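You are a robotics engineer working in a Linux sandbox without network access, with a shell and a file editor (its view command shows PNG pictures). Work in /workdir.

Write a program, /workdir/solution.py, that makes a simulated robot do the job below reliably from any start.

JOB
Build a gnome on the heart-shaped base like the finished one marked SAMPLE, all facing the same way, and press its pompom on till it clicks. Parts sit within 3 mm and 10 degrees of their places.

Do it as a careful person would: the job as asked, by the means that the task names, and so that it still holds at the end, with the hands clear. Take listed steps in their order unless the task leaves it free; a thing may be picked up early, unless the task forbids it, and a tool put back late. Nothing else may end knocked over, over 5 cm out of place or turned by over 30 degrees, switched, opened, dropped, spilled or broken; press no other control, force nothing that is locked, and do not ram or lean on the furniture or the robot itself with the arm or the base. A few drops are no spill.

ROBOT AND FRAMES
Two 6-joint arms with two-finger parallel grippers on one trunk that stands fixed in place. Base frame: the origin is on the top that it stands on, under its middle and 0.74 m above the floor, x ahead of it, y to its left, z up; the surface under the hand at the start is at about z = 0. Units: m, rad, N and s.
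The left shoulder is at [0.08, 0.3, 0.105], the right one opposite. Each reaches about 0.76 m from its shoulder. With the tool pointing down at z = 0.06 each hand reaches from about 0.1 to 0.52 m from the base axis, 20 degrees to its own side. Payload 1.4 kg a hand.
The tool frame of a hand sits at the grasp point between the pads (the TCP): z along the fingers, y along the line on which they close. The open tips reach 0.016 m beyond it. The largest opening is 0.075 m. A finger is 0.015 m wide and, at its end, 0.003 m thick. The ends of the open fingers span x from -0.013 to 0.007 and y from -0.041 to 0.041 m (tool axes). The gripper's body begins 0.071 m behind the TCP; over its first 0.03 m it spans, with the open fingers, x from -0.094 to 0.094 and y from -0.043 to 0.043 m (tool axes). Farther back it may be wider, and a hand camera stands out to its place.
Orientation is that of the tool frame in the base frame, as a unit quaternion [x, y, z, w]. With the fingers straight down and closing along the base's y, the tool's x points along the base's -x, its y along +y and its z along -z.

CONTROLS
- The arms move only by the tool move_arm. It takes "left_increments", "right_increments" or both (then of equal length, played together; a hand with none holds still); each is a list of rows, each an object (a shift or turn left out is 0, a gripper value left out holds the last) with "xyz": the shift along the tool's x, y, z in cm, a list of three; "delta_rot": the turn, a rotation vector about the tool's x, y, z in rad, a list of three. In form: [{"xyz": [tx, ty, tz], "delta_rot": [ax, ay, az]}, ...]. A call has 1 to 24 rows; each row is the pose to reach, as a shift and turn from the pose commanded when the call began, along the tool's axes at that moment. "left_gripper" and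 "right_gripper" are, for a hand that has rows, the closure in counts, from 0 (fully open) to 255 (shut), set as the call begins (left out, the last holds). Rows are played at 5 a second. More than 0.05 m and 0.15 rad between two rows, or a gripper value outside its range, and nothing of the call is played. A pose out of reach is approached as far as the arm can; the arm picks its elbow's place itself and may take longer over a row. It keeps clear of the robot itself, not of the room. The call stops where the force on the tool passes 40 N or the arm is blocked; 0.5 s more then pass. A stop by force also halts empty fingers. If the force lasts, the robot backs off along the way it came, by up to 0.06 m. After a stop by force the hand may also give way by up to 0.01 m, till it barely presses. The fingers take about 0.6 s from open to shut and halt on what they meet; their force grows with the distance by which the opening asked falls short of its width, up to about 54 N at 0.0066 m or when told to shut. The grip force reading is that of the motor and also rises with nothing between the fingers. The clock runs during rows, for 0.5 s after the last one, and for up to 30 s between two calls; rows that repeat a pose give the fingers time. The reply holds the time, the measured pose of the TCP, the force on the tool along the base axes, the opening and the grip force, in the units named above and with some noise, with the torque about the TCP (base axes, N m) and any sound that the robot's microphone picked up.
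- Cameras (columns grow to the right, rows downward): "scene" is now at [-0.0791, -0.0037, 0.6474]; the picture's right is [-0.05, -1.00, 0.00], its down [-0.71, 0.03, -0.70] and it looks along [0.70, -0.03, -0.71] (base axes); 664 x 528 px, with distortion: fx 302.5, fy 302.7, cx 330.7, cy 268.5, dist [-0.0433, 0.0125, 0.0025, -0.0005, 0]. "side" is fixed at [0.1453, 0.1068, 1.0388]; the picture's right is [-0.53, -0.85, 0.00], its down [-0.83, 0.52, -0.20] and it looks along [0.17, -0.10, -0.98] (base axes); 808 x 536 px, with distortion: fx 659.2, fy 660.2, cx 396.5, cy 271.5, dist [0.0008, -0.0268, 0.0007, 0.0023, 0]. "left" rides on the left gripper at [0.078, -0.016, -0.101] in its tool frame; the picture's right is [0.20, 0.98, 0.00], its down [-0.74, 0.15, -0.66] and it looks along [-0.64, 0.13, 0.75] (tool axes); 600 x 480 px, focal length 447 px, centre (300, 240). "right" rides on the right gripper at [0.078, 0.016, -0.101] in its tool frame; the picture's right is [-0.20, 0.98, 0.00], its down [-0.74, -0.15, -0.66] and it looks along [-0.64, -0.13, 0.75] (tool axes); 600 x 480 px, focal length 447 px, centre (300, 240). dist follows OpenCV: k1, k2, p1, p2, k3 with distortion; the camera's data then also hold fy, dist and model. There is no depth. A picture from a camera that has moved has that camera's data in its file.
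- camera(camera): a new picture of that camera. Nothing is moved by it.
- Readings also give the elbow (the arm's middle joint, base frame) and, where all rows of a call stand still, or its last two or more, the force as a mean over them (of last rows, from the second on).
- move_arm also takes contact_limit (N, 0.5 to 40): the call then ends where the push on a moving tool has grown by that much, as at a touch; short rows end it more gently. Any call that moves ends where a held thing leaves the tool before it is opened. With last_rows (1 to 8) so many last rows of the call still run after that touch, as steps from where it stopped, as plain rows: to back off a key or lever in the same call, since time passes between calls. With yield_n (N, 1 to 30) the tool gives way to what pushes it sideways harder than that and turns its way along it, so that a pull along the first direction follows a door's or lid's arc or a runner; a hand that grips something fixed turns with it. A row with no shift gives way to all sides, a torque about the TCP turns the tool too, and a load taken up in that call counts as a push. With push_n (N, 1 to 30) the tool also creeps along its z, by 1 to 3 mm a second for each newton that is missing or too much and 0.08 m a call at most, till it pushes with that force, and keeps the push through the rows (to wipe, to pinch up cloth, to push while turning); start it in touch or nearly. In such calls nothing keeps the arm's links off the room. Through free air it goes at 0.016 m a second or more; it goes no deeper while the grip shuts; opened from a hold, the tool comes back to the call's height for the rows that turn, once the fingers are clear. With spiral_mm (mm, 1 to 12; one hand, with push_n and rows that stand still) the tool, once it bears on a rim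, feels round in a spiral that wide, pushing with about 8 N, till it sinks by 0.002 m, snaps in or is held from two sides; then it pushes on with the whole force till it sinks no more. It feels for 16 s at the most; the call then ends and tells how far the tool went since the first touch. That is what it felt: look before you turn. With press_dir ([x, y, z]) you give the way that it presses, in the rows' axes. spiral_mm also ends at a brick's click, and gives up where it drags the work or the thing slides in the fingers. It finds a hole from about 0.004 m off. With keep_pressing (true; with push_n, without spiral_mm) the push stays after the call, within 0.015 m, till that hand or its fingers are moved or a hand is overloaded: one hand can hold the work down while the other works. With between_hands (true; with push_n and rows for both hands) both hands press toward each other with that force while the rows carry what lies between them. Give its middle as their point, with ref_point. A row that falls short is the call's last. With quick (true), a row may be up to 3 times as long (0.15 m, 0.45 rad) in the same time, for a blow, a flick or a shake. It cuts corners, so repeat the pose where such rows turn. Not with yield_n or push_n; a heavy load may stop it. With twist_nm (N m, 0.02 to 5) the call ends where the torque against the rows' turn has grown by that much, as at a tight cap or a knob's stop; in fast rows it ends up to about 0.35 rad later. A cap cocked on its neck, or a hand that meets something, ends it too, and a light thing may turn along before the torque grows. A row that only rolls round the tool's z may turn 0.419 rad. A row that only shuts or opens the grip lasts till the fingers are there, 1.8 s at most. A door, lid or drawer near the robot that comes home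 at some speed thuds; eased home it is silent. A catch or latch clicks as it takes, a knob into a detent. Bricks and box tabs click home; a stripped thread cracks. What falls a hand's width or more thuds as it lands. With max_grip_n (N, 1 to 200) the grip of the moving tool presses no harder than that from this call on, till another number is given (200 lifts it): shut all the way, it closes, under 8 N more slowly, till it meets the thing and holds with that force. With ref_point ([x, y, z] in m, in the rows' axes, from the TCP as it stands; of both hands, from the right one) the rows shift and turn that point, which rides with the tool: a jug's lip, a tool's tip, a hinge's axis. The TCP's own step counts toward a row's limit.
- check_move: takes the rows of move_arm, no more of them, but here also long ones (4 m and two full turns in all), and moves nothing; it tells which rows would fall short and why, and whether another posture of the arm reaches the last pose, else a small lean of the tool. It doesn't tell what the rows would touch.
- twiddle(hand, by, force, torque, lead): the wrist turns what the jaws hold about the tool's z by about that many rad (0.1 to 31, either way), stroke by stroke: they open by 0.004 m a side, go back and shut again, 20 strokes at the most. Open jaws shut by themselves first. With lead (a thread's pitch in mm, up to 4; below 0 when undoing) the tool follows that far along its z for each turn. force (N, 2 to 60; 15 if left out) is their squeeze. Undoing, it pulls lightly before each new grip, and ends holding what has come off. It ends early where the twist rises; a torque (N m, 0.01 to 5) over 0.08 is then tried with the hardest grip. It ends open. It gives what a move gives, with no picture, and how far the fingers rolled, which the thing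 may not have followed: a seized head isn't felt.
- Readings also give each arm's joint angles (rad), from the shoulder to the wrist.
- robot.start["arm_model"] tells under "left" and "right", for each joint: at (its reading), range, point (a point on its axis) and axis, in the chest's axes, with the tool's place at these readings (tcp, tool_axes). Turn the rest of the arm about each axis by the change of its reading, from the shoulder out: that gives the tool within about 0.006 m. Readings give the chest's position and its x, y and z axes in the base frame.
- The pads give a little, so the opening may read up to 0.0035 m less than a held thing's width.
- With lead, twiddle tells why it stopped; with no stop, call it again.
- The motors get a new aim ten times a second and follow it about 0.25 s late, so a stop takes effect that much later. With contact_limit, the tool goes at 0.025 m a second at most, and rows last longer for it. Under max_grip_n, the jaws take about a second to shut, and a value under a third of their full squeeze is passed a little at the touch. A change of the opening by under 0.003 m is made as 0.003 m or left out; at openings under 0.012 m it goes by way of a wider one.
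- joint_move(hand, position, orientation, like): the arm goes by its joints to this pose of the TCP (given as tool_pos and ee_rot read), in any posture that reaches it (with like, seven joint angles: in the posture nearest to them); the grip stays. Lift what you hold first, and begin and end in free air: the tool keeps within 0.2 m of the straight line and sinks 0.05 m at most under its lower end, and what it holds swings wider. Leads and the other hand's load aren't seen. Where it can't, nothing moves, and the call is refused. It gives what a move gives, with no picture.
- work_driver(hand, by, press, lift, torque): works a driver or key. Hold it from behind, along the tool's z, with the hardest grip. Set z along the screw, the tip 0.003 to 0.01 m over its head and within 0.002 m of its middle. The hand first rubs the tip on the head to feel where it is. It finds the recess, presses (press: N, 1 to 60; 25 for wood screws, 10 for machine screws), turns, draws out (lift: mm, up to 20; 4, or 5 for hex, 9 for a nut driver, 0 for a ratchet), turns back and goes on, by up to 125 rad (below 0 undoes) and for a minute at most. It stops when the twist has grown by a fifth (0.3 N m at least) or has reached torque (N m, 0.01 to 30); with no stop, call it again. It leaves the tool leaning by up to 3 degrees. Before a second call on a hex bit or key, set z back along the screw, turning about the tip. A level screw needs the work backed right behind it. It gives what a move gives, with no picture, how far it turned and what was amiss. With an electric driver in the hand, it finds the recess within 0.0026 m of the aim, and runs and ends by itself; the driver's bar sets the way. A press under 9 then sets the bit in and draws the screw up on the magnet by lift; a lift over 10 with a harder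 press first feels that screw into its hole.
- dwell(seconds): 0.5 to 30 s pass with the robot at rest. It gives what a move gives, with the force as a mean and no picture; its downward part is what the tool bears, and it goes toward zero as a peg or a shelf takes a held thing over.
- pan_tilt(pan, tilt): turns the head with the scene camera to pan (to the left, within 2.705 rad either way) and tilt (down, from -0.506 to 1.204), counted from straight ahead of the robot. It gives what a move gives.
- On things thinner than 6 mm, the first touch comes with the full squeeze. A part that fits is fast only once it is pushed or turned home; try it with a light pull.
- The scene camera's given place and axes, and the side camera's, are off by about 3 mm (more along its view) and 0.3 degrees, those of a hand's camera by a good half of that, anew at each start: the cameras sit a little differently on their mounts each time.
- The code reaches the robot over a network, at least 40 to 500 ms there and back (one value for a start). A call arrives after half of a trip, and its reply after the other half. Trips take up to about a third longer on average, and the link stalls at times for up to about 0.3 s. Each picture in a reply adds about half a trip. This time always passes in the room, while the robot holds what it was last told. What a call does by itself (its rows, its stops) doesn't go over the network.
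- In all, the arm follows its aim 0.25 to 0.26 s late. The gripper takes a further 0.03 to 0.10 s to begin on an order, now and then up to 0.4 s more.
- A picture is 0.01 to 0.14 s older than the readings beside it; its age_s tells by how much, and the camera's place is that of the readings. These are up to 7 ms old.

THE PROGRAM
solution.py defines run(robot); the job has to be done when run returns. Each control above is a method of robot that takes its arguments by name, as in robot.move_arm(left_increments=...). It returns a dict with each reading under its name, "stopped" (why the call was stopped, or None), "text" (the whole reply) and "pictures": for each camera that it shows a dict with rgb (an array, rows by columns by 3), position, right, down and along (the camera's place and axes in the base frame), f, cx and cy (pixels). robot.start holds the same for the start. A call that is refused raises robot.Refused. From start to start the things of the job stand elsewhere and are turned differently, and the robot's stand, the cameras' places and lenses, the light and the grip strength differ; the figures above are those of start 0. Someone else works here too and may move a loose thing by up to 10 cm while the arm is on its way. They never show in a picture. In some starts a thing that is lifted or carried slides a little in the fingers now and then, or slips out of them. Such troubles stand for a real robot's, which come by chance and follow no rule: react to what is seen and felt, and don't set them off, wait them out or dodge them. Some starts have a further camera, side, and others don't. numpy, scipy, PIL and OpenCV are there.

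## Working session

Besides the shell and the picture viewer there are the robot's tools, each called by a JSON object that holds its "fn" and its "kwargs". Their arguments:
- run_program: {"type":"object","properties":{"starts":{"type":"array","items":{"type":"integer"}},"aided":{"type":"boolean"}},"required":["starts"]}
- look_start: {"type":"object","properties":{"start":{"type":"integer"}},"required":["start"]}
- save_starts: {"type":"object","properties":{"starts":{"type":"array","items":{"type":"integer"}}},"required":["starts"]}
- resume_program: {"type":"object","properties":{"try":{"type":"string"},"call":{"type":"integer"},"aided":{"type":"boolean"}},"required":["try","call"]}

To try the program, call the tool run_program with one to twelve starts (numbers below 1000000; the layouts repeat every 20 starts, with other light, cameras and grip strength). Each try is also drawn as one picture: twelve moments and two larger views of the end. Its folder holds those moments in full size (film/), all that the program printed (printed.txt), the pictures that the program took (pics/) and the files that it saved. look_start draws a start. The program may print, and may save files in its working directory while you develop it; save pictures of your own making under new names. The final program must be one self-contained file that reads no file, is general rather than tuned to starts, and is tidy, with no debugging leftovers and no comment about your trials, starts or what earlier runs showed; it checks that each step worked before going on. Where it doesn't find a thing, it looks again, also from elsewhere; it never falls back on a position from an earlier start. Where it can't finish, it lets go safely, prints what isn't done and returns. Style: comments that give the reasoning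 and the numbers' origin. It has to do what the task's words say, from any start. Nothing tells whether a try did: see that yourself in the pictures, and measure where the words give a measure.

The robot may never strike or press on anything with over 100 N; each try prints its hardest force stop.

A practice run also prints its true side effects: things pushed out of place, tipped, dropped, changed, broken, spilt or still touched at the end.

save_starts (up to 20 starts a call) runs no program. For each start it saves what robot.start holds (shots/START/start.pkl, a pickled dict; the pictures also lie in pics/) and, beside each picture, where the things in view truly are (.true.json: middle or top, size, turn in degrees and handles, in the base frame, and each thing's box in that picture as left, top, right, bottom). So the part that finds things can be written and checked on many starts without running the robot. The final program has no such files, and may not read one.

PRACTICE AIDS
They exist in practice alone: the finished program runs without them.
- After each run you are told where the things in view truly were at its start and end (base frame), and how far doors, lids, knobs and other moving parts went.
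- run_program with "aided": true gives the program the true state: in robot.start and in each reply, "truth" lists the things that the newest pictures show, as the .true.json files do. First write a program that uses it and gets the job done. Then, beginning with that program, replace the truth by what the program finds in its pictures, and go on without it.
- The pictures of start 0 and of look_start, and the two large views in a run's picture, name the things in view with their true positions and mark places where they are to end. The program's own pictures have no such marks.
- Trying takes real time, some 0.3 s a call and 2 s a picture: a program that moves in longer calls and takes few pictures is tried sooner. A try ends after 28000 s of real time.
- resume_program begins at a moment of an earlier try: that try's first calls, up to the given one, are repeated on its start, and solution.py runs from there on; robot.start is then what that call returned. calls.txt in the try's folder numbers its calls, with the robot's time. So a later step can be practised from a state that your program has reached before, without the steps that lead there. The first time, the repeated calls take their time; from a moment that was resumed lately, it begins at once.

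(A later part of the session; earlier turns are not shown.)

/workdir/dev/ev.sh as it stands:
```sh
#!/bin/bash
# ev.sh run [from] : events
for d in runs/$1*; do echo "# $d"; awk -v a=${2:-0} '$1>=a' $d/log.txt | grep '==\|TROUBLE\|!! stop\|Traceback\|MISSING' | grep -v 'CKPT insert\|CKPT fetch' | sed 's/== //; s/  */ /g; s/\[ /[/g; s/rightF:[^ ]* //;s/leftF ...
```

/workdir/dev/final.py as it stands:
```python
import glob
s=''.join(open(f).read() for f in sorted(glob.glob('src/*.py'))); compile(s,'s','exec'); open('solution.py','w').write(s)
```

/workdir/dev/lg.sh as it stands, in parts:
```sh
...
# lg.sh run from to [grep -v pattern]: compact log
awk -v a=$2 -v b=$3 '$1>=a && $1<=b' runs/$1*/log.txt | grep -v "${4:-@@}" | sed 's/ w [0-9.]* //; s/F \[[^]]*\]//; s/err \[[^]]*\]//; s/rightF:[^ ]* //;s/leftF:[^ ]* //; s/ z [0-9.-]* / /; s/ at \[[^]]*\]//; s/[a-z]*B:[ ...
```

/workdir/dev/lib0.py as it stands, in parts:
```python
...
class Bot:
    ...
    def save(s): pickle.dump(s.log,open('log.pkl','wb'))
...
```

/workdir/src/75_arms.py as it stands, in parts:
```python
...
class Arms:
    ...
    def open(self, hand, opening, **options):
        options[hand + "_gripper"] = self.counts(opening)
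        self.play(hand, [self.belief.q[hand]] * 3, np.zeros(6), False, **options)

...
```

{"fn": "run_program", "kwargs": {"starts": [80,83,85,93,95,98], "aided": true}}

```text
start 80: the program ran to its end; ended at 547 s after 327 calls; force stops 0; side effects: none; picture: runs/062_start80/film.png
truly, at the start (base frame, m): gnome base middle [0.349, -0.103, 0.064], turned 28.0 degrees; gnome shoe block middle [0.297, 0.305, 0.023], turned -90.0 degrees; gnome body middle [0.395, 0.215, 0.043], turned -90.0 degrees; gnome beard middle [0.395, 0.305, 0.052], turned -90.0 degrees; gnome nose middle [0.325, 0.122, 0.013], turned 130.0 degrees; gnome hat middle [0.391, -0.445, 0.075], turned -91.0 degrees; heart stake middle [0.412, -0.345, 0.054], turned -91.0 degrees; pink pompom middle [0.292, -0.369, 0.04], turned -91.0 degrees; beard board middle [0.345, 0.26, 0.041], turned -90.0 degrees; hat board middle [0.337, -0.39, 0.014], turned -91.0 degrees; sample gnome middle [0.599, -0.162, 0.121], turned -103.0 degrees
truly, at the end (base frame, m): gnome base middle [0.352, -0.103, 0.064], turned -104.0 degrees; gnome shoe block middle [0.36, -0.091, 0.028], turned -104.0 degrees; gnome body middle [0.373, -0.094, 0.064], turned -104.0 degrees; gnome beard middle [0.363, -0.092, 0.074], turned -104.0 degrees; gnome nose middle [0.34, -0.086, 0.105], turned 89.0 degrees; gnome hat middle [0.373, -0.094, 0.15], turned -108.0 degrees; heart stake middle [0.369, -0.161, 0.058], turned -104.0 degrees; pink pompom middle [0.373, -0.094, 0.2], turned -47.0 degrees; hat board middle [0.337, -0.39, 0.014], turned -91.0 degrees; beard board middle [0.345, 0.26, 0.041], turned -90.0 degrees
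327  547 == END None

start 83: the program ran to its end; ended at 670 s after 405 calls; force stops 0; side effects: none; picture: runs/062_start83/film.png
truly, at the start (base frame, m): gnome base middle [0.315, -0.006, 0.064], turned -99.0 degrees; gnome shoe block middle [0.249, 0.313, 0.023], turned -92.0 degrees; gnome body middle [0.343, 0.22, 0.043], turned -92.0 degrees; gnome beard middle [0.347, 0.31, 0.052], turned -92.0 degrees; gnome nose middle [0.292, -0.146, 0.013], turned -110.0 degrees; gnome hat middle [0.342, -0.336, 0.075], turned -71.0 degrees; heart stake middle [0.328, -0.235, 0.054], turned -71.0 degrees; pink pompom middle [0.223, -0.297, 0.04], turned -71.0 degrees; beard board middle [0.295, 0.267, 0.041], turned -92.0 degrees; sample gnome middle [0.526, -0.265, 0.121], turned -74.0 degrees; hat board middle [0.273, -0.301, 0.014], turned -71.0 degrees
truly, at the end (base frame, m): gnome base middle [0.317, -0.004, 0.064], turned -75.0 degrees; gnome shoe block middle [0.318, 0.011, 0.028], turned -76.0 degrees; gnome body middle [0.331, 0.014, 0.064], turned -73.0 degrees; gnome beard middle [0.321, 0.012, 0.074], turned -76.0 degrees; gnome nose middle [0.298, 0.006, 0.105], turned -64.0 degrees; gnome hat middle [0.331, 0.015, 0.15], turned -75.0 degrees; heart stake middle [0.359, -0.046, 0.058], turned -75.0 degrees; pink pompom middle [0.331, 0.015, 0.2], turned -44.0 degrees; beard board middle [0.294, 0.267, 0.041], turned -92.0 degrees; hat board middle [0.273, -0.301, 0.014], turned -71.0 degrees; sample gnome middle [0.526, -0.265, 0.121], turned -74.0 degrees
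 55  198 TROUBLE the left arm can't reach its aim
405  670 == END None

start 85: the program ran to its end; ended at 487 s after 321 calls; force stops 0; side effects: none; picture: runs/062_start85/film.png
truly, at the start (base frame, m): gnome base middle [0.325, -0.072, 0.064], turned -139.0 degrees; gnome shoe block middle [0.297, 0.305, 0.023], turned -90.0 degrees; gnome body middle [0.395, 0.215, 0.043], turned -90.0 degrees; gnome beard middle [0.395, 0.305, 0.052], turned -90.0 degrees; gnome nose middle [0.294, 0.086, 0.013], turned -132.0 degrees; gnome hat middle [0.406, -0.358, 0.075], turned -75.0 degrees; heart stake middle [0.398, -0.257, 0.054], turned -75.0 degrees; pink pompom middle [0.29, -0.312, 0.04], turned -74.0 degrees; beard board middle [0.345, 0.26, 0.041], turned -90.0 degrees; hat board middle [0.338, -0.32, 0.014], turned -74.0 degrees; sample gnome middle [0.61, -0.22, 0.121], turned -69.0 degrees
truly, at the end (base frame, m): gnome base middle [0.326, -0.072, 0.064], turned -69.0 degrees; gnome shoe block middle [0.325, -0.058, 0.028], turned -69.0 degrees; gnome body middle [0.337, -0.053, 0.064], turned -69.0 degrees; gnome beard middle [0.328, -0.056, 0.074], turned -69.0 degrees; gnome nose middle [0.306, -0.064, 0.105], turned -158.0 degrees; gnome hat middle [0.337, -0.053, 0.15], turned -68.0 degrees; heart stake middle [0.373, -0.109, 0.058], turned -68.0 degrees; pink pompom middle [0.337, -0.053, 0.2], turned -21.0 degrees; hat board middle [0.338, -0.32, 0.014], turned -74.0 degrees; beard board middle [0.345, 0.26, 0.041], turned -90.0 degrees
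321  487 == END None

start 93: the program ran to its end; ended at 772 s after 418 calls; force stops 0; side effects: none; picture: runs/062_start93/film.png
truly, at the start (base frame, m): gnome base middle [0.316, 0.003, 0.064], turned 49.0 degrees; gnome shoe block middle [0.297, 0.355, 0.023], turned -90.0 degrees; gnome body middle [0.395, 0.265, 0.043], turned -90.0 degrees; gnome beard middle [0.395, 0.355, 0.052], turned -90.0 degrees; gnome nose middle [0.196, 0.176, 0.013], turned 39.0 degrees; gnome hat middle [0.382, -0.32, 0.075], turned -81.0 degrees; heart stake middle [0.387, -0.219, 0.054], turned -81.0 degrees; pink pompom middle [0.272, -0.261, 0.04], turned -81.0 degrees; beard board middle [0.345, 0.31, 0.041], turned -90.0 degrees; hat board middle [0.32, -0.274, 0.014], turned -81.0 degrees; sample gnome middle [0.564, -0.187, 0.121], turned -84.0 degrees
truly, at the end (base frame, m): gnome base middle [0.33, 0.003, 0.064], turned -84.0 degrees; gnome shoe block middle [0.334, 0.017, 0.028], turned -84.0 degrees; gnome body middle [0.347, 0.018, 0.064], turned -84.0 degrees; gnome beard middle [0.337, 0.018, 0.074], turned -84.0 degrees; gnome nose middle [0.313, 0.015, 0.105], turned 29.0 degrees; gnome hat middle [0.347, 0.019, 0.15], turned -86.0 degrees; heart stake middle [0.365, -0.046, 0.058], turned -84.0 degrees; pink pompom middle [0.347, 0.019, 0.2], turned -53.0 degrees; beard board middle [0.345, 0.31, 0.041], turned -90.0 degrees; hat board middle [0.32, -0.274, 0.014], turned -81.0 degrees
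300  537 !! stopped in row 4 (right hand): the held thing left the tool; the commanded pose is now the measured one 
300  537 TROUBLE the right arm was stopped: stopped in row 4 (right hand): the held thing left the tool; the commanded pose is now the measured one
302  541 !! stopped in row 3 (right hand): the held thing left the tool; the commanded pose is now the measured one 
302  541 TROUBLE the right arm was stopped: stopped in row 3 (right hand): the held thing left the tool; the commanded pose is now the measured one
418  772 == END None

start 95: the program ran to its end; ended at 2139 s after 921 calls; force stops 0; side effects: none; picture: runs/062_start95/film.png
truly, at the start (base frame, m): gnome base middle [0.26, -0.064, 0.064], turned -46.0 degrees; gnome shoe block middle [0.25, 0.267, 0.023], turned -98.0 degrees; gnome body middle [0.335, 0.165, 0.043], turned -98.0 degrees; gnome beard middle [0.347, 0.254, 0.052], turned -98.0 degrees; gnome nose middle [0.231, 0.179, 0.02], turned -98.0 degrees; gnome hat middle [0.32, -0.427, 0.075], turned -102.0 degrees; heart stake middle [0.36, -0.333, 0.054], turned -102.0 degrees; pink pompom middle [0.238, -0.333, 0.04], turned -102.0 degrees; beard board middle [0.291, 0.217, 0.041], turned -98.0 degrees; hat board middle [0.278, -0.362, 0.014], turned -102.0 degrees; sample gnome middle [0.562, -0.296, 0.121], turned -95.0 degrees
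truly, at the end (base frame, m): gnome base middle [0.256, -0.048, 0.064], turned -91.0 degrees; gnome shoe block middle [0.261, -0.035, 0.028], turned -91.0 degrees; gnome body middle [0.274, -0.035, 0.064], turned -91.0 degrees; gnome beard middle [0.264, -0.034, 0.074], turned -91.0 degrees; gnome nose middle [0.241, -0.034, 0.105], turned -136.0 degrees; gnome hat middle [0.274, -0.034, 0.15], turned 179.0 degrees; heart stake middle [0.285, -0.101, 0.058], turned -91.0 degrees; pink pompom middle [0.274, -0.034, 0.2], turned 87.0 degrees; hat board middle [0.277, -0.363, 0.014], turned -102.0 degrees; beard board middle [0.29, 0.217, 0.041], turned -97.0 degrees; sample gnome middle [0.562, -0.296, 0.121], turned -95.0 degrees
9 (right hand): the held thing left the tool; the commanded pose is now the measured one thud
141  282 TROUBLE the right arm was stopped: stopped in row 9 (right hand): the held thing left the tool; the commanded pose is now the measured one
450  967 !! stopped in row 17 (right hand): the held thing left the tool; the commanded pose is now the measured one thud
450  967 TROUBLE the right arm was stopped: stopped in row 17 (right hand): the held thing left the tool; the commanded pose is now the measured one
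550 1189 TROUBLE the right arm can't reach its aim
713 1600 TROUBLE no grip reaches the pompom and its place
784 1819 TROUBLE no grip reaches the pompom and its place
921 2139 == END None

start 98: the program ran to its end; ended at 508 s after 320 calls; force stops 0; side effects: none; picture: runs/062_start98/film.png
truly, at the start (base frame, m): gnome base middle [0.363, -0.055, 0.064], turned -176.0 degrees; gnome shoe block middle [0.297, 0.312, 0.023], turned -92.0 degrees; gnome body middle [0.391, 0.218, 0.043], turned -92.0 degrees; gnome beard middle [0.394, 0.308, 0.052], turned -92.0 degrees; gnome nose middle [0.379, 0.059, 0.013], turned 10.0 degrees; gnome hat middle [0.361, -0.368, 0.075], turned -93.0 degrees; heart stake middle [0.386, -0.27, 0.054], turned -93.0 degrees; pink pompom middle [0.265, -0.288, 0.04], turned -93.0 degrees; beard board middle [0.343, 0.265, 0.041], turned -92.0 degrees; hat board middle [0.309, -0.31, 0.014], turned -93.0 degrees; sample gnome middle [0.594, -0.277, 0.121], turned -63.0 degrees
truly, at the end (base frame, m): gnome base middle [0.363, -0.056, 0.064], turned -64.0 degrees; gnome shoe block middle [0.362, -0.041, 0.028], turned -65.0 degrees; gnome body middle [0.374, -0.036, 0.064], turned -64.0 degrees; gnome beard middle [0.365, -0.04, 0.074], turned -64.0 degrees; gnome nose middle [0.344, -0.05, 0.105], turned 97.0 degrees; gnome hat middle [0.374, -0.036, 0.15], turned -64.0 degrees; heart stake middle [0.412, -0.09, 0.058], turned -64.0 degrees; pink pompom middle [0.374, -0.036, 0.2], turned -36.0 degrees; hat board middle [0.309, -0.311, 0.014], turned -93.0 degrees; beard board middle [0.342, 0.265, 0.041], turned -92.0 degrees; sample gnome middle [0.594, -0.277, 0.121], turned -63.0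 degrees
320  508 == END None
```

```bash
cd /workdir && cp runs/057_start210/solution.py solution.py; ls -d runs/062*; python3 dev/t66.py 062; for d in runs/062*; do echo $d $(grep -c '== take stake' $d/log.txt); done
```

```text
runs/062_start80
runs/062_start83
runs/062_start85
runs/062_start93
runs/062_start95
runs/062_start98
062_80 |held foot y -0.1 z +0.7 grip y -0.2 lean -0.1 t0(-1) |after lean +0.2 t0(+0) |end lean +0.1 t0
062_83 |held foot y -0.4 z +1.3 grip y -0.8 lean -0.2 t1(-1) |after lean +0.1 t0(-1) |end lean -0.1 t1 t0
062_85 |held foot y +0.2 z +1.1 grip y -0.2 lean -0.3 t0(-1) |after lean +0.2 t0(+0) |end lean +0.1 t0
062_93 |held foot y -0.1 z +0.6 grip y -0.3 lean -0.2 t0(-0) |after lean +0.2 t0(-1) |end lean -0.1 t0
062_95 |held foot y +0.5 z +0.4 grip y +0.8 lean +0.2 t0(+1) |after lean -0.0 t0(-0) |end lean -0.3 t0
062_98 |held foot y -1.6 z +0.4 grip y -1.7 lean -0.0 t1(-2) |after lean +0.1 t0(-0) |end lean -0.2 t1 t0 t1
runs/062_start80 1
runs/062_start83 1
runs/062_start85 1
runs/062_start93 1
runs/062_start95 1
runs/062_start98 1
```

```bash
cd /workdir && awk '$1>=284 && $1<=312' runs/062_start93/log.txt | sed 's/rightF:[^ ]* //;s/leftF:[^ ]* //; s/[a-z]*B:[^ ]* //g; s/sample:[^ ]* //; s/  */ /g; s/\[ /[/g; s/err \[[^]]*\]//' | cut -c1-140; W=120 bash dev/ev.sh 062_start95 | grep -v 'lies\|spin margin\|CKPT\|identify ' | cut -c1-125
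```

```text
284 507 move r 3 at [362 -45 135]  F [-2.6, -2.9, -2.5] w 64.3 
285 507 look r stake:0.75/242/1 base:0.88/94/3 beard:0.88/131/1 body:0.83/24/0 
286 507 look l base:0.85/131/1 stake:0.70/211/4 beard:0.68/243/0 body:0.82/70/0 shoes:0.68/120/0 nose:0.51/65/0 
286 507 == set stake
286 507 == CKPT fetch hat
286 507 == take hat right cost 1.1 w 44 az 45 pitch 46 (world pitch 46) turn 0.0
287 516 move r 23 at [344 -369 136]  F [2.1, -1.5, 0.9] w 75.1 
288 516 look r hat:0.68/108/2 
289 519 move r 3 at [375 -326 88]  F [1.4, -1.7, 1.4] w 75.1 
290 519 look r hat:0.78/147/1 stake:0.71/213/3 base:0.88/44/0 
291 521 move r 2 at [375 -326 67]  F [-0.6, 0.0, 1.1] w 75.1 
292 521 look r hat:0.86/129/1 stake:0.75/204/1 base:0.96/42/0 
293 523 move r 2 at [375 -325 53]  F [0.1, -0.8, 1.2] w 75.1 
294 523 look r hat:0.88/108/1 stake:0.73/161/1 base:0.93/43/0 
295 525 move r .+...- at [375 -325 47]  F [-0.6, 0.7, -0.6] w 75.1 
296 528 move r ...... at [375 -325 48]  F [-0.2, 1.1, 0.8] w 45.6 
297 530 move r 5 at [373 -325 87]  F [0.4, -0.3, -2.4] w 45.6 
298 530 look r hat:0.87/92/0 stake:0.73/229/2 base:0.84/48/0 
298 530 == CKPT insert hat
299 535 move l 17 at [213 361 217]  F [0.0, -1.0, -1.4] w 74.5 
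300 537 !! stopped in row 4 (right hand): the held thing left the tool; the commanded pose is now the measured one 
300 537 TROUBLE the right arm was stopped: stopped in row 4 (right hand): the held thing left the tool; the commanded pose is now the measur
301 540 move r ...... at [378 -321 122]  F [-0.7, -0.4, -0.1] w 12.2 
302 541 !! stopped in row 3 (right hand): the held thing left the tool; the commanded pose is now the measured one 
302 541 TROUBLE the right arm was stopped: stopped in row 3 (right hand): the held thing left the tool; the commanded pose is now the measur
303 544 move r ...... at [380 -322 155]  F [-0.8, 0.5, -0.5] w 0.0 
304 545 move r ...... at [380 -322 155]  F [-0.7, -0.4, -0.6] w 17.0 
305 547 move r 6 at [381 -322 236]  F [-2.7, 1.3, -4.4] w 17.0 
307 554 move r 26 at [235 -439 209]  F [1.4, -1.2, 1.2] w 17.0 
308 554 survey wall 0.631 base:0.89/98/0 base:324,2,0/-84 sample:558,-186,0/-84 shoes:342,19,20/-84 body:342,18,36/-84 beard:342,19,91/-84 n
309 561 move l 21 at [265 11 181]  F [-0.9, 2.4, -2.0] w 74.5 
310 561 look l stake:0.78/265/3 beard:0.72/262/1 nose:0.87/93/2 base:0.78/83/1 body:0.85/57/0 
311 566 move r 11 at [235 -232 117]  F [0.5, 0.8, 2.1] w 74.5 
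312 566 look r pompom:0.83/119/1 
312 566 == CKPT find hat
# runs/062_start95
 14 34 take base left cost 0.3 w 9 az -90 pitch 36 (world pitch 36) turn -49
 33 67 take shoes left cost 2.7 w 42 az 20 pitch 50 (world pitch 50) turn 0.0
 46 93 hand over shoes right cost 0.0 w 56 az -180 pitch 144 (world pitch 145) turn None
 65 135 handed at [291 -83 244] tilt 111 yaw -84 true [290 -84 242] tilt 111
 65 135 hand over shoes left cost 0.5 w 42 az 0 pitch 50 (world pitch 73) turn 0.0
 84 169 handed at [281 33 263] tilt 105 yaw -80 true [279 30 263] tilt 105
110 205 set shoes
110 205 take body right cost 0.1 w 55 az 60 pitch 42 (world pitch 42) turn 0.0
123 231 !! stopped in row 6 (right hand): the held thing left the tool; the commanded pose is now the measured one 
123 231 TROUBLE the right arm was stopped: stopped in row 6 (right hand): the held thing left the tool; the commanded po
133 259 TROUBLE neither hand's camera shows the body
140 279 lay down right
141 282 !! stopped in row 9 (right hand): the held thing left the tool; the commanded pose is now the measured one thud
141 282 TROUBLE the right arm was stopped: stopped in row 9 (right hand): the held thing left the tool; the commanded po
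154 302 look r MISSING hatB:0.82/174/1 pompom:X hat:0.83/105/0 stake:0.86/46/1 (retried) 
157 311 look r MISSING pompom:X hatB:0.58/123/1 hat:0.80/127/1 stake:0.68/151/1 base:0.87/63/0 (retried) 
168 350 identified False true [191 -335 54] tilt 98
175 383 identified False true [191 -335 54] tilt 98
187 438 identified False true [191 -335 54] tilt 98
187 438 identified False true [191 -335 54] tilt 98
187 438 identified False true [191 -335 54] tilt 98
194 468 identified False true [191 -335 54] tilt 98
207 518 identified False true [191 -335 54] tilt 98
223 566 identified False true [191 -335 54] tilt 98
233 611 identified False true [191 -335 54] tilt 98
241 647 identified True at [194 -334 54] tilt 97 yaw -167 true [191 -335 54] tilt 98
251 681 identified True at [228 -151 12] tilt 0 yaw -1 SPIN? true [225 -153 11] tilt 120
251 681 take body left cost 0.6 w 55 az -30 pitch 162 (world pitch 65) turn None
266 713 hand over body right cost 0.1 w 55 az 60 pitch 42 (world pitch 89) turn 0.0
286 748 handed at [344 -11 146] tilt 90 yaw 174 true [342 -13 146] tilt 90
310 779 set body
310 779 take beard left cost 0.3 w 45 az 0 pitch 36 (world pitch 36) turn 0.0
359 838 set beard
359 838 take nose right cost 1.2 w 19 az 75 pitch 30 (world pitch 30) turn 330
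396 888 set nose
396 888 take stake right cost 0.1 w 54 az 0 pitch 12 (world pitch 12) turn 0.0
435 934 set stake
435 934 take hat right cost 1.0 w 44 az 45 pitch 46 (world pitch 46) turn 0.0
450 967 !! stopped in row 17 (right hand): the held thing left the tool; the commanded pose is now the measured one thud
450 967 TROUBLE the right arm was stopped: stopped in row 17 (right hand): the held thing left the tool; the commanded p
466 1006 identified True at [274 -218 14] tilt 103 yaw -85 SPIN? true [272 -219 14] tilt 103
466 1006 take hat right cost 0.4 w 44 az -180 pitch 108 (world pitch 9) turn None
488 1063 examined at [275 -64 168] tilt 121 yaw 90 true [272 -65 168] tilt 121
488 1063 hand over hat left cost 0.4 w 44 az -30 pitch 40 (world pitch 158) turn 0.0
508 1108 handed at [204 99 259] tilt 62 yaw 157 true [202 98 259] tilt 63
518 1144 examined at [280 121 222] tilt 86 yaw -23 true [278 119 220] tilt 89
542 1173 set hat
542 1173 take pompom right cost 0.7 w 25 az -75 pitch 42 (world pitch 42) turn 120
550 1189 !! stop ["right hand out of reach, approached as far as the arm can: row 2 (row 2: the arm would meet the robot
550 1189 TROUBLE the right arm can't reach its aim
555 1199 take pompom left cost 0.7 w 25 az -120 pitch 42 (world pitch 41) turn 60
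611 1379 examined at [286 92 222] tilt 26 yaw -83 true [284 89 223] tilt 32
611 1379 hand over pompom right cost 0.0 w 25 az 72 pitch 143 (world pitch 120) turn None
629 1415 handed at [296 -90 233] tilt 69 yaw -131 true [293 -91 233] tilt 47
629 1415 hand over pompom left cost 0.0 w 25 az -50 pitch 23 (world pitch 65) turn None
655 1461 handed at [383 -3 161] tilt 72 yaw -69 true [380 -4 162] tilt 25
655 1461 hand over pompom right cost 0.0 w 25 az 163 pitch 159 (world pitch 111) turn None
676 1509 handed at [389 35 231] tilt 108 yaw 125 true [387 32 229] tilt 155
676 1509 hand over pompom left cost 0.1 w 25 az 165 pitch 42 (world pitch 107) turn 135
698 1547 handed at [298 -29 271] tilt 85 yaw 94 true [295 -30 270] tilt 134
713 1600 examined at [241 38 210] tilt 83 yaw 58 true [239 37 211] tilt 82
713 1600 TROUBLE no grip reaches the pompom and its place
717 1609 lay down left
729 1640 identified True at [484 89 12] tilt 2 yaw 2 SPIN? true [481 88 11] tilt 155
729 1640 take pompom right cost 0.6 w 25 az -45 pitch 42 (world pitch 43) turn 90
784 1819 examined at [352 -95 178] tilt 34 yaw 11 true [350 -96 176] tilt 139
784 1819 TROUBLE no grip reaches the pompom and its place
789 1834 lay down right
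802 1868 identified True at [476 -53 12] tilt 3 yaw -0 SPIN? true [473 -55 11] tilt 163
802 1868 take pompom right cost 0.5 w 25 az -60 pitch 42 (world pitch 39) turn 105
848 2014 examined at [360 -106 214] tilt 122 yaw 80 true [359 -107 213] tilt 121
848 2014 hand over pompom left cost 0.1 w 25 az -135 pitch 42 (world pitch 89) turn 75
870 2056 handed at [383 -13 273] tilt 89 yaw 52 true [380 -15 273] tilt 88
879 2083 examined at [376 -67 163] tilt 85 yaw 92 true [373 -69 162] tilt 84
917 2126 set pompom
921 2139 END None
```

```bash
cd /workdir && python3 dev/final.py && md5sum solution.py && awk 'length>120' solution.py | wc -l && (python3 -m pyflakes solution.py 2>/dev/null; true) && sed -n 1,12p solution.py && tail -14 solution.py && cp solution.py bak/final_063.py
```

```text
c37413b350ddb89c8ba904186f1e1d49  solution.py
0
"""Builds the gnome on its heart-shaped base, like the sample, and presses its pompom on.

The arms' readings are off by millimetres and degrees, while the parts fit with under a millimetre of play.
So everything is done by sight: models of the parts are fitted to the edges in each picture, and one Kalman
filter learns from these fits both where the things are and how each arm errs. One hand carries a part
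while the other hand's camera watches it from the side.

The base is first turned by its post to face as the sample does. Then come shoes, body, beard, nose, stake,
hat and pompom. Each grip and each fit is checked. A part that has been moved or has fallen is looked for,
picked up as it lies and, if need be, passed from hand to hand until it can be set.
"""

                self.arms.park(hand)


def run(robot):
    builder = Builder(robot)
    trouble = builder.build()
    if trouble is None:
        print("The gnome is built and its pompom has clicked.")
        if builder.stake_leans():
            print("Not done: the stake still leans in its slot.")
    else:
        builder.leave()
        missing = [name for name in SEAT if name not in builder.seated]
        print(f"Stopped because {trouble}. Not done: {', '.join(missing) or 'the last check'}.")
```

{"fn": "run_program", "kwargs": {"starts": [220,221,222,223,224,225,226,227,228,229], "aided": false}}

```text
start 220: the program ran to its end; ended at 649 s after 370 calls; force stops 0; side effects: none; picture: runs/063_start220/film.png
truly, at the start (base frame, m): gnome base middle [0.349, -0.103, 0.064], turned 28.0 degrees; gnome shoe block middle [0.297, 0.305, 0.023], turned -90.0 degrees; gnome body middle [0.395, 0.215, 0.043], turned -90.0 degrees; gnome beard middle [0.395, 0.305, 0.052], turned -90.0 degrees; gnome nose middle [0.325, 0.122, 0.013], turned 130.0 degrees; gnome hat middle [0.391, -0.445, 0.075], turned -91.0 degrees; heart stake middle [0.412, -0.345, 0.054], turned -91.0 degrees; pink pompom middle [0.292, -0.369, 0.04], turned -91.0 degrees; beard board middle [0.345, 0.26, 0.041], turned -90.0 degrees; hat board middle [0.337, -0.39, 0.014], turned -91.0 degrees;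 sample gnome middle [0.599, -0.162, 0.121], turned -103.0 degrees
truly, at the end (base frame, m): gnome base middle [0.351, -0.102, 0.064], turned -103.0 degrees; gnome shoe block middle [0.36, -0.089, 0.028], turned -103.0 degrees; gnome body middle [0.372, -0.092, 0.064], turned -103.0 degrees; gnome beard middle [0.362, -0.09, 0.074], turned -103.0 degrees; gnome nose middle [0.339, -0.085, 0.105], turned 20.0 degrees; gnome hat middle [0.372, -0.092, 0.15], turned -103.0 degrees; heart stake middle [0.369, -0.159, 0.058], turned -103.0 degrees; pink pompom middle [0.372, -0.092, 0.2], turned -44.0 degrees; hat board middle [0.337, -0.39, 0.014], turned -91.0 degrees; beard board middle [0.345, 0.26, 0.041], turned -90.0 degrees
The gnome is built and its pompom has clicked.

start 221: the program ran to its end; ended at 664 s after 323 calls; force stops 0; side effects: none; picture: runs/063_start221/film.png
truly, at the start (base frame, m): gnome base middle [0.259, -0.074, 0.064], turned 165.0 degrees; gnome shoe block middle [0.247, 0.255, 0.023], turned -90.0 degrees; gnome body middle [0.345, 0.165, 0.043], turned -90.0 degrees; gnome beard middle [0.345, 0.255, 0.052], turned -90.0 degrees; gnome nose middle [0.24, 0.165, 0.02], turned -90.0 degrees; gnome hat middle [0.332, -0.426, 0.075], turned -89.0 degrees; heart stake middle [0.35, -0.325, 0.054], turned -89.0 degrees; pink pompom middle [0.231, -0.352, 0.04], turned -89.0 degrees; sample gnome middle [0.522, -0.329, 0.121], turned -73.0 degrees; beard board middle [0.295, 0.21, 0.041], turned -90.0 degrees; hat board middle [0.276, -0.371, 0.014], turned -89.0 degrees
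truly, at the end (base frame, m): gnome base middle [0.262, -0.074, 0.064], turned -73.0 degrees; gnome shoe block middle [0.264, -0.06, 0.028], turned -73.0 degrees; gnome body middle [0.276, -0.056, 0.064], turned -76.0 degrees; gnome beard middle [0.266, -0.059, 0.074], turned -74.0 degrees; gnome nose middle [0.244, -0.065, 0.105], turned -134.0 degrees; gnome hat middle [0.276, -0.056, 0.15], turned -73.0 degrees; heart stake middle [0.306, -0.116, 0.058], turned -73.0 degrees; pink pompom middle [0.276, -0.056, 0.2], turned 0.0 degrees; hat board middle [0.276, -0.371, 0.014], turned -89.0 degrees; beard board middle [0.294, 0.21, 0.041], turned -90.0 degrees; sample gnome middle [0.522, -0.329, 0.121], turned -73.0 degrees
The gnome is built and its pompom has clicked.

start 222: the program ran to its end; ended at 957 s after 428 calls; force stops 0; side effects: none; picture: runs/063_start222/film.png
truly, at the start (base frame, m): gnome base middle [0.307, -0.056, 0.064], turned -55.0 degrees; gnome shoe block middle [0.247, 0.355, 0.023], turned -90.0 degrees; gnome body middle [0.345, 0.265, 0.043], turned -90.0 degrees; gnome beard middle [0.345, 0.355, 0.052], turned -90.0 degrees; gnome nose middle [0.488, 0.102, 0.013], turned -131.0 degrees; gnome hat middle [0.311, -0.402, 0.075], turned -100.0 degrees; heart stake middle [0.347, -0.306, 0.054], turned -100.0 degrees; pink pompom middle [0.225, -0.311, 0.04], turned -100.0 degrees; beard board middle [0.295, 0.31, 0.041], turned -90.0 degrees; hat board middle [0.266, -0.338, 0.014], turned -100.0 degrees; sample gnome middle [0.54, -0.18, 0.121], turned -80.0 degrees
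truly, at the end (base frame, m): gnome base middle [0.308, -0.057, 0.064], turned -81.0 degrees; gnome shoe block middle [0.312, -0.042, 0.028], turned -81.0 degrees; gnome body middle [0.324, -0.04, 0.064], turned -81.0 degrees; gnome beard middle [0.314, -0.041, 0.074], turned -81.0 degrees; gnome nose middle [0.291, -0.045, 0.105], turned -153.0 degrees; gnome hat middle [0.324, -0.04, 0.15], turned -81.0 degrees; heart stake middle [0.347, -0.103, 0.058], turned -81.0 degrees; pink pompom middle [0.324, -0.04, 0.2], turned -82.0 degrees; hat board middle [0.266, -0.338, 0.014], turned -100.0 degrees; beard board middle [0.295, 0.31, 0.041], turned -90.0 degrees; sample gnome middle [0.54, -0.18, 0.121], turned -80.0 degrees
The gnome is built and its pompom has clicked.

start 223: the program ran to its end; ended at 670 s after 357 calls; force stops 0; side effects: none; picture: runs/063_start223/film.png
truly, at the start (base frame, m): gnome base middle [0.315, -0.006, 0.064], turned -99.0 degrees; gnome shoe block middle [0.249, 0.313, 0.023], turned -92.0 degrees; gnome body middle [0.343, 0.22, 0.043], turned -92.0 degrees; gnome beard middle [0.347, 0.31, 0.052], turned -92.0 degrees; gnome nose middle [0.292, -0.146, 0.013], turned -110.0 degrees; gnome hat middle [0.342, -0.336, 0.075], turned -71.0 degrees; heart stake middle [0.328, -0.235, 0.054], turned -71.0 degrees; pink pompom middle [0.223, -0.297, 0.04], turned -71.0 degrees; beard board middle [0.295, 0.267, 0.041], turned -92.0 degrees; sample gnome middle [0.526, -0.265, 0.121], turned -74.0 degrees; hat board middle [0.273, -0.301, 0.014], turned -71.0 degrees
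truly, at the end (base frame, m): gnome base middle [0.315, -0.006, 0.064], turned -75.0 degrees; gnome shoe block middle [0.317, 0.009, 0.028], turned -74.0 degrees; gnome body middle [0.329, 0.013, 0.064], turned -74.0 degrees; gnome beard middle [0.32, 0.01, 0.074], turned -75.0 degrees; gnome nose middle [0.297, 0.004, 0.105], turned -39.0 degrees; gnome hat middle [0.329, 0.013, 0.15], turned -74.0 degrees; heart stake middle [0.358, -0.049, 0.058], turned -75.0 degrees; pink pompom middle [0.329, 0.013, 0.2], turned -44.0 degrees; beard board middle [0.294, 0.267, 0.041], turned -92.0 degrees; hat board middle [0.273, -0.301, 0.014], turned -71.0 degrees; sample gnome middle [0.526, -0.265, 0.121], turned -74.0 degrees
The gnome is built and its pompom has clicked.

start 224: the program ran to its end; ended at 751 s after 431 calls; force stops 0; side effects: none; picture: runs/063_start224/film.png
truly, at the start (base frame, m): gnome base middle [0.357, -0.125, 0.064], turned 75.0 degrees; gnome shoe block middle [0.297, 0.205, 0.023], turned -90.0 degrees; gnome body middle [0.395, 0.115, 0.043], turned -90.0 degrees; gnome beard middle [0.395, 0.205, 0.052], turned -90.0 degrees; gnome nose middle [0.214, -0.118, 0.013], turned 69.0 degrees; gnome hat middle [0.343, -0.521, 0.075], turned -111.0 degrees; heart stake middle [0.397, -0.435, 0.054], turned -111.0 degrees; pink pompom middle [0.277, -0.415, 0.04], turned -111.0 degrees; beard board middle [0.345, 0.16, 0.041], turned -90.0 degrees; hat board middle [0.311, -0.45, 0.014], turned -111.0 degrees
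truly, at the end (base frame, m): gnome base middle [0.341, -0.199, 0.064], turned -78.0 degrees; gnome shoe block middle [0.343, -0.184, 0.028], turned -78.0 degrees; gnome body middle [0.355, -0.182, 0.064], turned -78.0 degrees; gnome beard middle [0.346, -0.184, 0.074], turned -77.0 degrees; gnome nose middle [0.323, -0.189, 0.105], turned 35.0 degrees; gnome hat middle [0.355, -0.182, 0.15], turned -78.0 degrees; heart stake middle [0.381, -0.243, 0.058], turned -78.0 degrees; pink pompom middle [0.355, -0.182, 0.2], turned -63.0 degrees; hat board middle [0.311, -0.45, 0.014], turned -111.0 degrees; beard board middle [0.345, 0.16, 0.041], turned -90.0 degrees; sample gnome middle [0.598, -0.265, 0.121], turned -79.0 degrees
The gnome is built and its pompom has clicked.

start 225: the program ran to its end; ended at 680 s after 373 calls; force stops 0; side effects: none; picture: runs/063_start225/film.png
truly, at the start (base frame, m): gnome base middle [0.325, -0.072, 0.064], turned -139.0 degrees; gnome shoe block middle [0.297, 0.305, 0.023], turned -90.0 degrees; gnome body middle [0.395, 0.215, 0.043], turned -90.0 degrees; gnome beard middle [0.395, 0.305, 0.052], turned -90.0 degrees; gnome nose middle [0.294, 0.086, 0.013], turned -132.0 degrees; gnome hat middle [0.406, -0.357, 0.075], turned -74.0 degrees; heart stake middle [0.397, -0.255, 0.054], turned -74.0 degrees; pink pompom middle [0.289, -0.312, 0.04], turned -74.0 degrees; beard board middle [0.345, 0.26, 0.041], turned -90.0 degrees; hat board middle [0.338, -0.319, 0.014], turned -74.0 degrees; sample gnome middle [0.61, -0.22, 0.121], turned -69.0 degrees
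truly, at the end (base frame, m): gnome base middle [0.329, -0.074, 0.064], turned -69.0 degrees; gnome shoe block middle [0.33, -0.059, 0.028], turned -68.0 degrees; gnome body middle [0.341, -0.054, 0.064], turned -69.0 degrees; gnome beard middle [0.332, -0.058, 0.074], turned -68.0 degrees; gnome nose middle [0.31, -0.066, 0.105], turned -158.0 degrees; gnome hat middle [0.341, -0.054, 0.15], turned -71.0 degrees; heart stake middle [0.376, -0.111, 0.058], turned -69.0 degrees; pink pompom middle [0.341, -0.054, 0.2], turned -23.0 degrees; hat board middle [0.338, -0.319, 0.014], turned -74.0 degrees; beard board middle [0.345, 0.26, 0.041], turned -90.0 degrees
The gnome is built and its pompom has clicked.

start 226: the program ran to its end; ended at 783 s after 439 calls; force stops 0; side effects: none; picture: runs/063_start226/film.png
truly, at the start (base frame, m): gnome base middle [0.31, 0.026, 0.064], turned -123.0 degrees; gnome shoe block middle [0.297, 0.405, 0.023], turned -90.0 degrees; gnome body middle [0.395, 0.315, 0.043], turned -90.0 degrees; gnome beard middle [0.395, 0.405, 0.052], turned -90.0 degrees; gnome nose middle [0.29, 0.315, 0.02], turned -90.0 degrees; gnome hat middle [0.369, -0.281, 0.075], turned -97.0 degrees; heart stake middle [0.402, -0.184, 0.054], turned -97.0 degrees; pink pompom middle [0.28, -0.193, 0.04], turned -97.0 degrees; beard board middle [0.345, 0.36, 0.041], turned -90.0 degrees; hat board middle [0.322, -0.219, 0.014], turned -97.0 degrees; sample gnome middle [0.6, -0.15, 0.121], turned -98.0 degrees
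truly, at the end (base frame, m): gnome base middle [0.307, 0.041, 0.064], turned -97.0 degrees; gnome shoe block middle [0.314, 0.055, 0.028], turned -97.0 degrees; gnome body middle [0.326, 0.053, 0.064], turned -96.0 degrees; gnome beard middle [0.316, 0.054, 0.074], turned -96.0 degrees; gnome nose middle [0.293, 0.056, 0.105], turned -111.0 degrees; gnome hat middle [0.326, 0.053, 0.15], turned -97.0 degrees; heart stake middle [0.33, -0.014, 0.058], turned -98.0 degrees; pink pompom middle [0.326, 0.053, 0.2], turned -81.0 degrees; beard board middle [0.344, 0.36, 0.041], turned -90.0 degrees; hat board middle [0.322, -0.219, 0.014], turned -97.0 degrees
The gnome is built and its pompom has clicked.

start 227: the program ran to its end; ended at 564 s after 357 calls; force stops 0; side effects: none; picture: runs/063_start227/film.png
truly, at the start (base frame, m): gnome base middle [0.305, -0.038, 0.064], turned -158.0 degrees; gnome shoe block middle [0.247, 0.255, 0.023], turned -90.0 degrees; gnome body middle [0.345, 0.165, 0.043], turned -90.0 degrees; gnome beard middle [0.345, 0.255, 0.052], turned -90.0 degrees; gnome nose middle [0.13, -0.036, 0.013], turned -146.0 degrees; gnome hat middle [0.342, -0.411, 0.075], turned -58.0 degrees; heart stake middle [0.306, -0.316, 0.054], turned -58.0 degrees; pink pompom middle [0.217, -0.4, 0.04], turned -58.0 degrees; hat board middle [0.266, -0.393, 0.014], turned -58.0 degrees; beard board middle [0.295, 0.21, 0.041], turned -90.0 degrees; sample gnome middle [0.557, -0.306, 0.121], turned -88.0 degrees
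truly, at the end (base frame, m): gnome base middle [0.303, -0.038, 0.064], turned -88.0 degrees; gnome shoe block middle [0.309, -0.024, 0.028], turned -88.0 degrees; gnome body middle [0.321, -0.023, 0.064], turned -89.0 degrees; gnome beard middle [0.311, -0.024, 0.074], turned -88.0 degrees; gnome nose middle [0.288, -0.024, 0.105], turned 167.0 degrees; gnome hat middle [0.321, -0.023, 0.15], turned -90.0 degrees; heart stake middle [0.336, -0.088, 0.058], turned -87.0 degrees; pink pompom middle [0.321, -0.023, 0.2], turned 45.0 degrees; hat board middle [0.266, -0.393, 0.014], turned -58.0 degrees; beard board middle [0.295, 0.21, 0.041], turned -90.0 degrees; sample gnome middle [0.557, -0.306, 0.121], turned -88.0 degrees
The gnome is built and its pompom has clicked.

start 228: the program ran to its end; ended at 988 s after 422 calls; force stops 0; side effects: none; picture: runs/063_start228/film.png
truly, at the start (base frame, m): gnome base middle [0.259, -0.034, 0.064], turned 10.0 degrees; gnome shoe block middle [0.247, 0.355, 0.023], turned -90.0 degrees; gnome body middle [0.345, 0.265, 0.043], turned -90.0 degrees; gnome beard middle [0.345, 0.355, 0.052], turned -90.0 degrees; gnome nose middle [0.397, 0.088, 0.013], turned -115.0 degrees; gnome hat middle [0.343, -0.357, 0.075], turned -89.0 degrees; heart stake middle [0.361, -0.257, 0.054], turned -89.0 degrees; pink pompom middle [0.242, -0.283, 0.04], turned -89.0 degrees; beard board middle [0.295, 0.31, 0.041], turned -90.0 degrees; hat board middle [0.287, -0.303, 0.014], turned -89.0 degrees; sample gnome middle [0.553, -0.22, 0.121], turned -112.0 degrees
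truly, at the end (base frame, m): gnome base middle [0.265, -0.031, 0.064], turned -112.0 degrees; gnome shoe block middle [0.276, -0.02, 0.028], turned -112.0 degrees; gnome body middle [0.287, -0.025, 0.064], turned -112.0 degrees; gnome beard middle [0.278, -0.021, 0.074], turned -112.0 degrees; gnome nose middle [0.256, -0.012, 0.105], turned -142.0 degrees; gnome hat middle [0.287, -0.024, 0.15], turned -110.0 degrees; heart stake middle [0.277, -0.091, 0.058], turned -112.0 degrees; pink pompom middle [0.287, -0.024, 0.2], turned -67.0 degrees; beard board middle [0.294, 0.31, 0.041], turned -90.0 degrees; hat board middle [0.287, -0.303, 0.014], turned -89.0 degrees; sample gnome middle [0.553, -0.22, 0.121], turned -112.0 degrees
The gnome is built and its pompom has clicked.
Not done: the stake still leans in its slot.

start 229: the program ran to its end; ended at 619 s after 403 calls; force stops 0; side effects: none; picture: runs/063_start229/film.png
truly, at the start (base frame, m): gnome base middle [0.305, 0.034, 0.064], turned 105.0 degrees; gnome shoe block middle [0.247, 0.355, 0.023], turned -90.0 degrees; gnome body middle [0.345, 0.265, 0.043], turned -90.0 degrees; gnome beard middle [0.345, 0.355, 0.052], turned -90.0 degrees; gnome nose middle [0.167, -0.036, 0.013], turned 61.0 degrees; gnome hat middle [0.324, -0.337, 0.075], turned -85.0 degrees; heart stake middle [0.334, -0.236, 0.054], turned -85.0 degrees; pink pompom middle [0.218, -0.271, 0.04], turned -85.0 degrees; beard board middle [0.295, 0.31, 0.041], turned -90.0 degrees; hat board middle [0.264, -0.287, 0.014], turned -85.0 degrees; sample gnome middle [0.571, -0.194, 0.121], turned -104.0 degrees
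truly, at the end (base frame, m): gnome base middle [0.363, -0.042, 0.064], turned -104.0 degrees; gnome shoe block middle [0.372, -0.03, 0.028], turned -103.0 degrees; gnome body middle [0.384, -0.032, 0.064], turned -104.0 degrees; gnome beard middle [0.375, -0.03, 0.074], turned -105.0 degrees; gnome nose middle [0.352, -0.024, 0.105], turned 2.0 degrees; gnome hat middle [0.384, -0.033, 0.15], turned -104.0 degrees; heart stake middle [0.379, -0.099, 0.058], turned -104.0 degrees; pink pompom middle [0.384, -0.033, 0.2], turned -58.0 degrees; beard board middle [0.295, 0.31, 0.041], turned -90.0 degrees; hat board middle [0.264, -0.287, 0.014], turned -85.0 degrees; sample gnome middle [0.571, -0.194, 0.121], turned -104.0 degrees
The gnome is built and its pompom has clicked.
```

```bash
cd /workdir; cat > dev/cs.py <<'E'
# contact sheet: cs.py out w run:pic ...
import sys,glob,os
from PIL import Image, ImageDraw
out,w=sys.argv[1],int(sys.argv[2]); ims=[]
for a in sys.argv[3:]:
    run,n=a.split(':'); p=glob.glob(f'runs/{run}/pics/{n}*.png')[0]
    im=Image.open(p).convert('RGB').resize((w,int(w*.8))); ImageDraw.Draw(im).text((4,4),run[-3:]+' '+os.path.basename(p)[:-4],fill=(255,255,0)); ims.append(im)
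cols=min(5,len(ims)); S=Image.new('RGB',(cols*w,-(-len(ims)//cols)*int(w*.8)))
for i,im in enumerate(ims): S.paste(im,((i%cols)*w,(i//cols)*int(w*.8)))
S.save(out)
E
python3 - <<'E'
import numpy as np
E={220:((.351,-.102),-103,(.369,-.159)),221:((.262,-.074),-73,(.306,-.116)),222:((.308,-.057),-81,(.347,-.103)),223:((.315,-.006),-75,(.358,-.049)),224:((.341,-.199),-78,(.381,-.243)),225:((.329,-.074),-69,(.376,-.111)),226:((.307,.041),-97,(.33,-.014)),227:((.303,-.038),-88,(.336,-.088)),228:((.265,-.031),-112,(.277,-.091)),229:((.363,-.042),-104,(.379,-.099))}
for s,(b,y,p) in E.items():
    a=np.radians(y);R=np.array([[np.cos(a),np.sin(a)],[-np.sin(a),np.cos(a)]]); print(s,((R@(np.array(p)-b))*1e3-[52,30.2]).round(1),end=' ')
E
echo; for s in 220 221 222 223 224 225 226 227 228 229; do echo -n "$s: "; ls runs/063_start$s/pics | grep scene.png | cut -d_ -f1 | tr '\n' ' '; echo; done; ls runs/063_start228/pics | grep png | awk -F_ '$1>290' | sed 's/.png//' | tr '\n' ' '
```

```text
220 [-0.5  0.2] 221 [ 1.  -0.4] 222 [-0.5  1.1] 223 [0.7 0.2] 224 [-0.6 -0.2] 225 [-0.6  0.4] 226 [-0.2 -0.7] 227 [-0.9  1. ] 228 [-0.9  3.4] 229 [-0.6 -0.9] 
220: 000 007 026 
221: 000 008 103 104 
222: 000 007 027 214 215 
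223: 000 007 033 043 064 077 
224: 000 007 025 040 
225: 000 007 028 
226: 000 007 289 303 312 372 385 
227: 000 007 025 
228: 000 007 027 334 335 354 355 374 375 394 395 415 416 
229: 000 007 026 075 
295_right 300_right 301_left 303_right 304_left 306_right 307_left 310_right 311_left 314_right 315_left 319_right 320_left 322_right 324_right 334_scene 335_scene 338_right 340_right 343_right 346_right 348_right 354_scene 355_scene 358_right 360_right 363_right 366_right 368_right 374_scene 375_scene 378_right 380_right 383_right 385_right 388_right 394_scene 395_scene 398_right 400_right 404_right 406_right 408_right 415_scene 416_scene 419_right 421_right 424_right 429_left 431_left 433_left 435_left 442_left 445_left 446_right 448_left 449_right 451_left 452_right 454_left 455_right 457_left 458_right 465_left 466_right 468_right 
```

View /workdir/runs/063_start228/film.png

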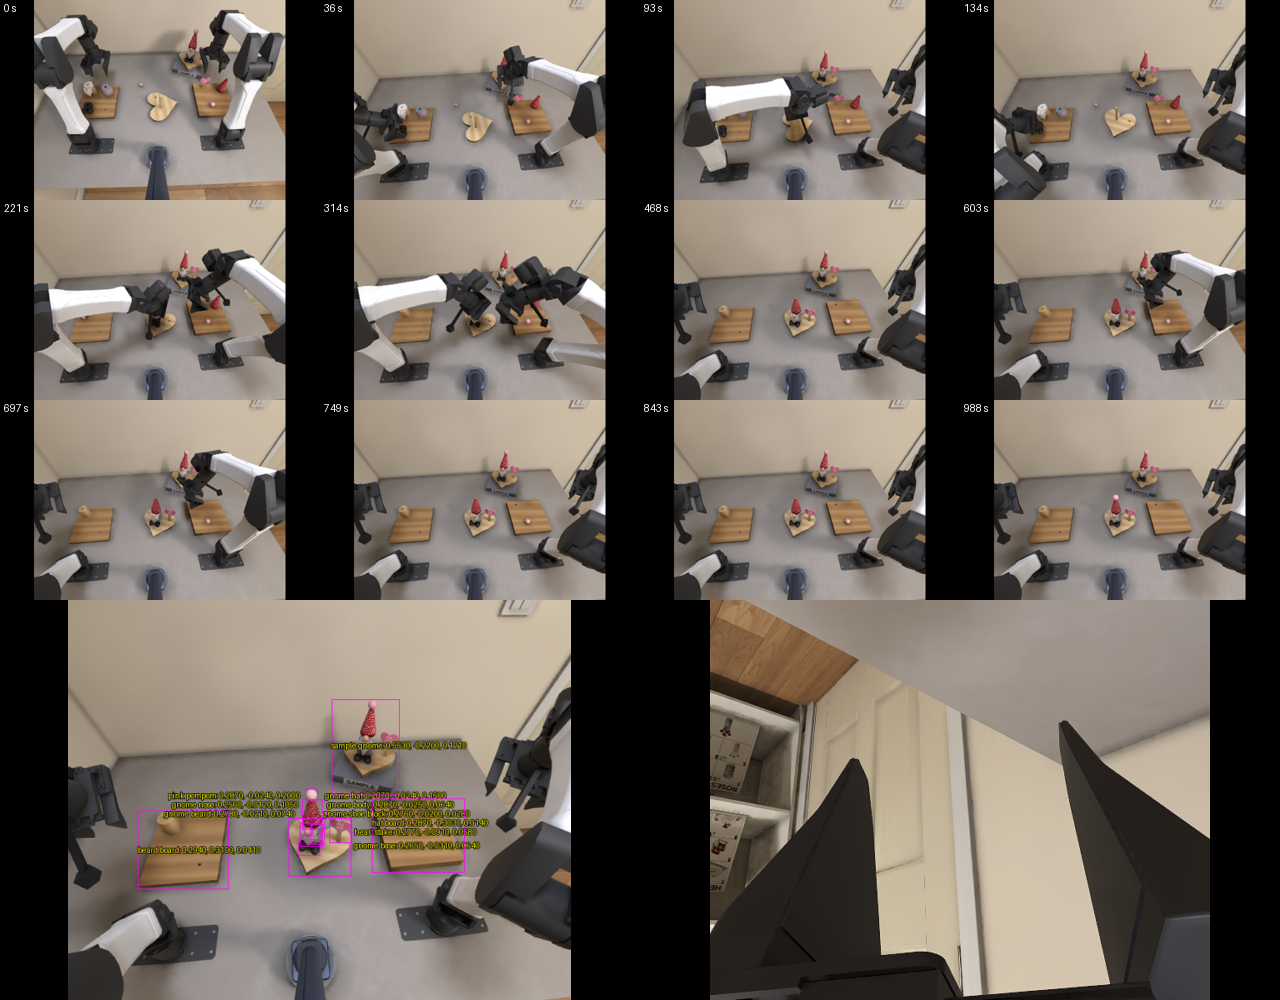

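```bash
cd /workdir && a=063_start228; python3 dev/cs.py /tmp/a.png 310 $a:322 $a:324 $a:338 $a:346 $a:348 063_start224:025 063_start224:040 063_start229:026 063_start229:075 063_start229:007; ls runs/063_start224/pics | grep png | awk -F_ '$1>20 && $1<50' | sed 's/.png//' | tr '\n' ' '; echo; ls runs/063_start229/pics | grep png | awk -F_ '$1>20 && $1<85' | sed 's/.png//' | tr '\n' ' '
```

```text
021_left 025_scene 029_right 032_right 035_right 040_scene 044_right 046_right 049_right 
022_left 026_scene 030_right 033_right 036_right 038_right 040_right 043_right 051_right 055_right 062_left 064_left 066_left 075_scene 078_right 080_right 082_right 084_right 
```

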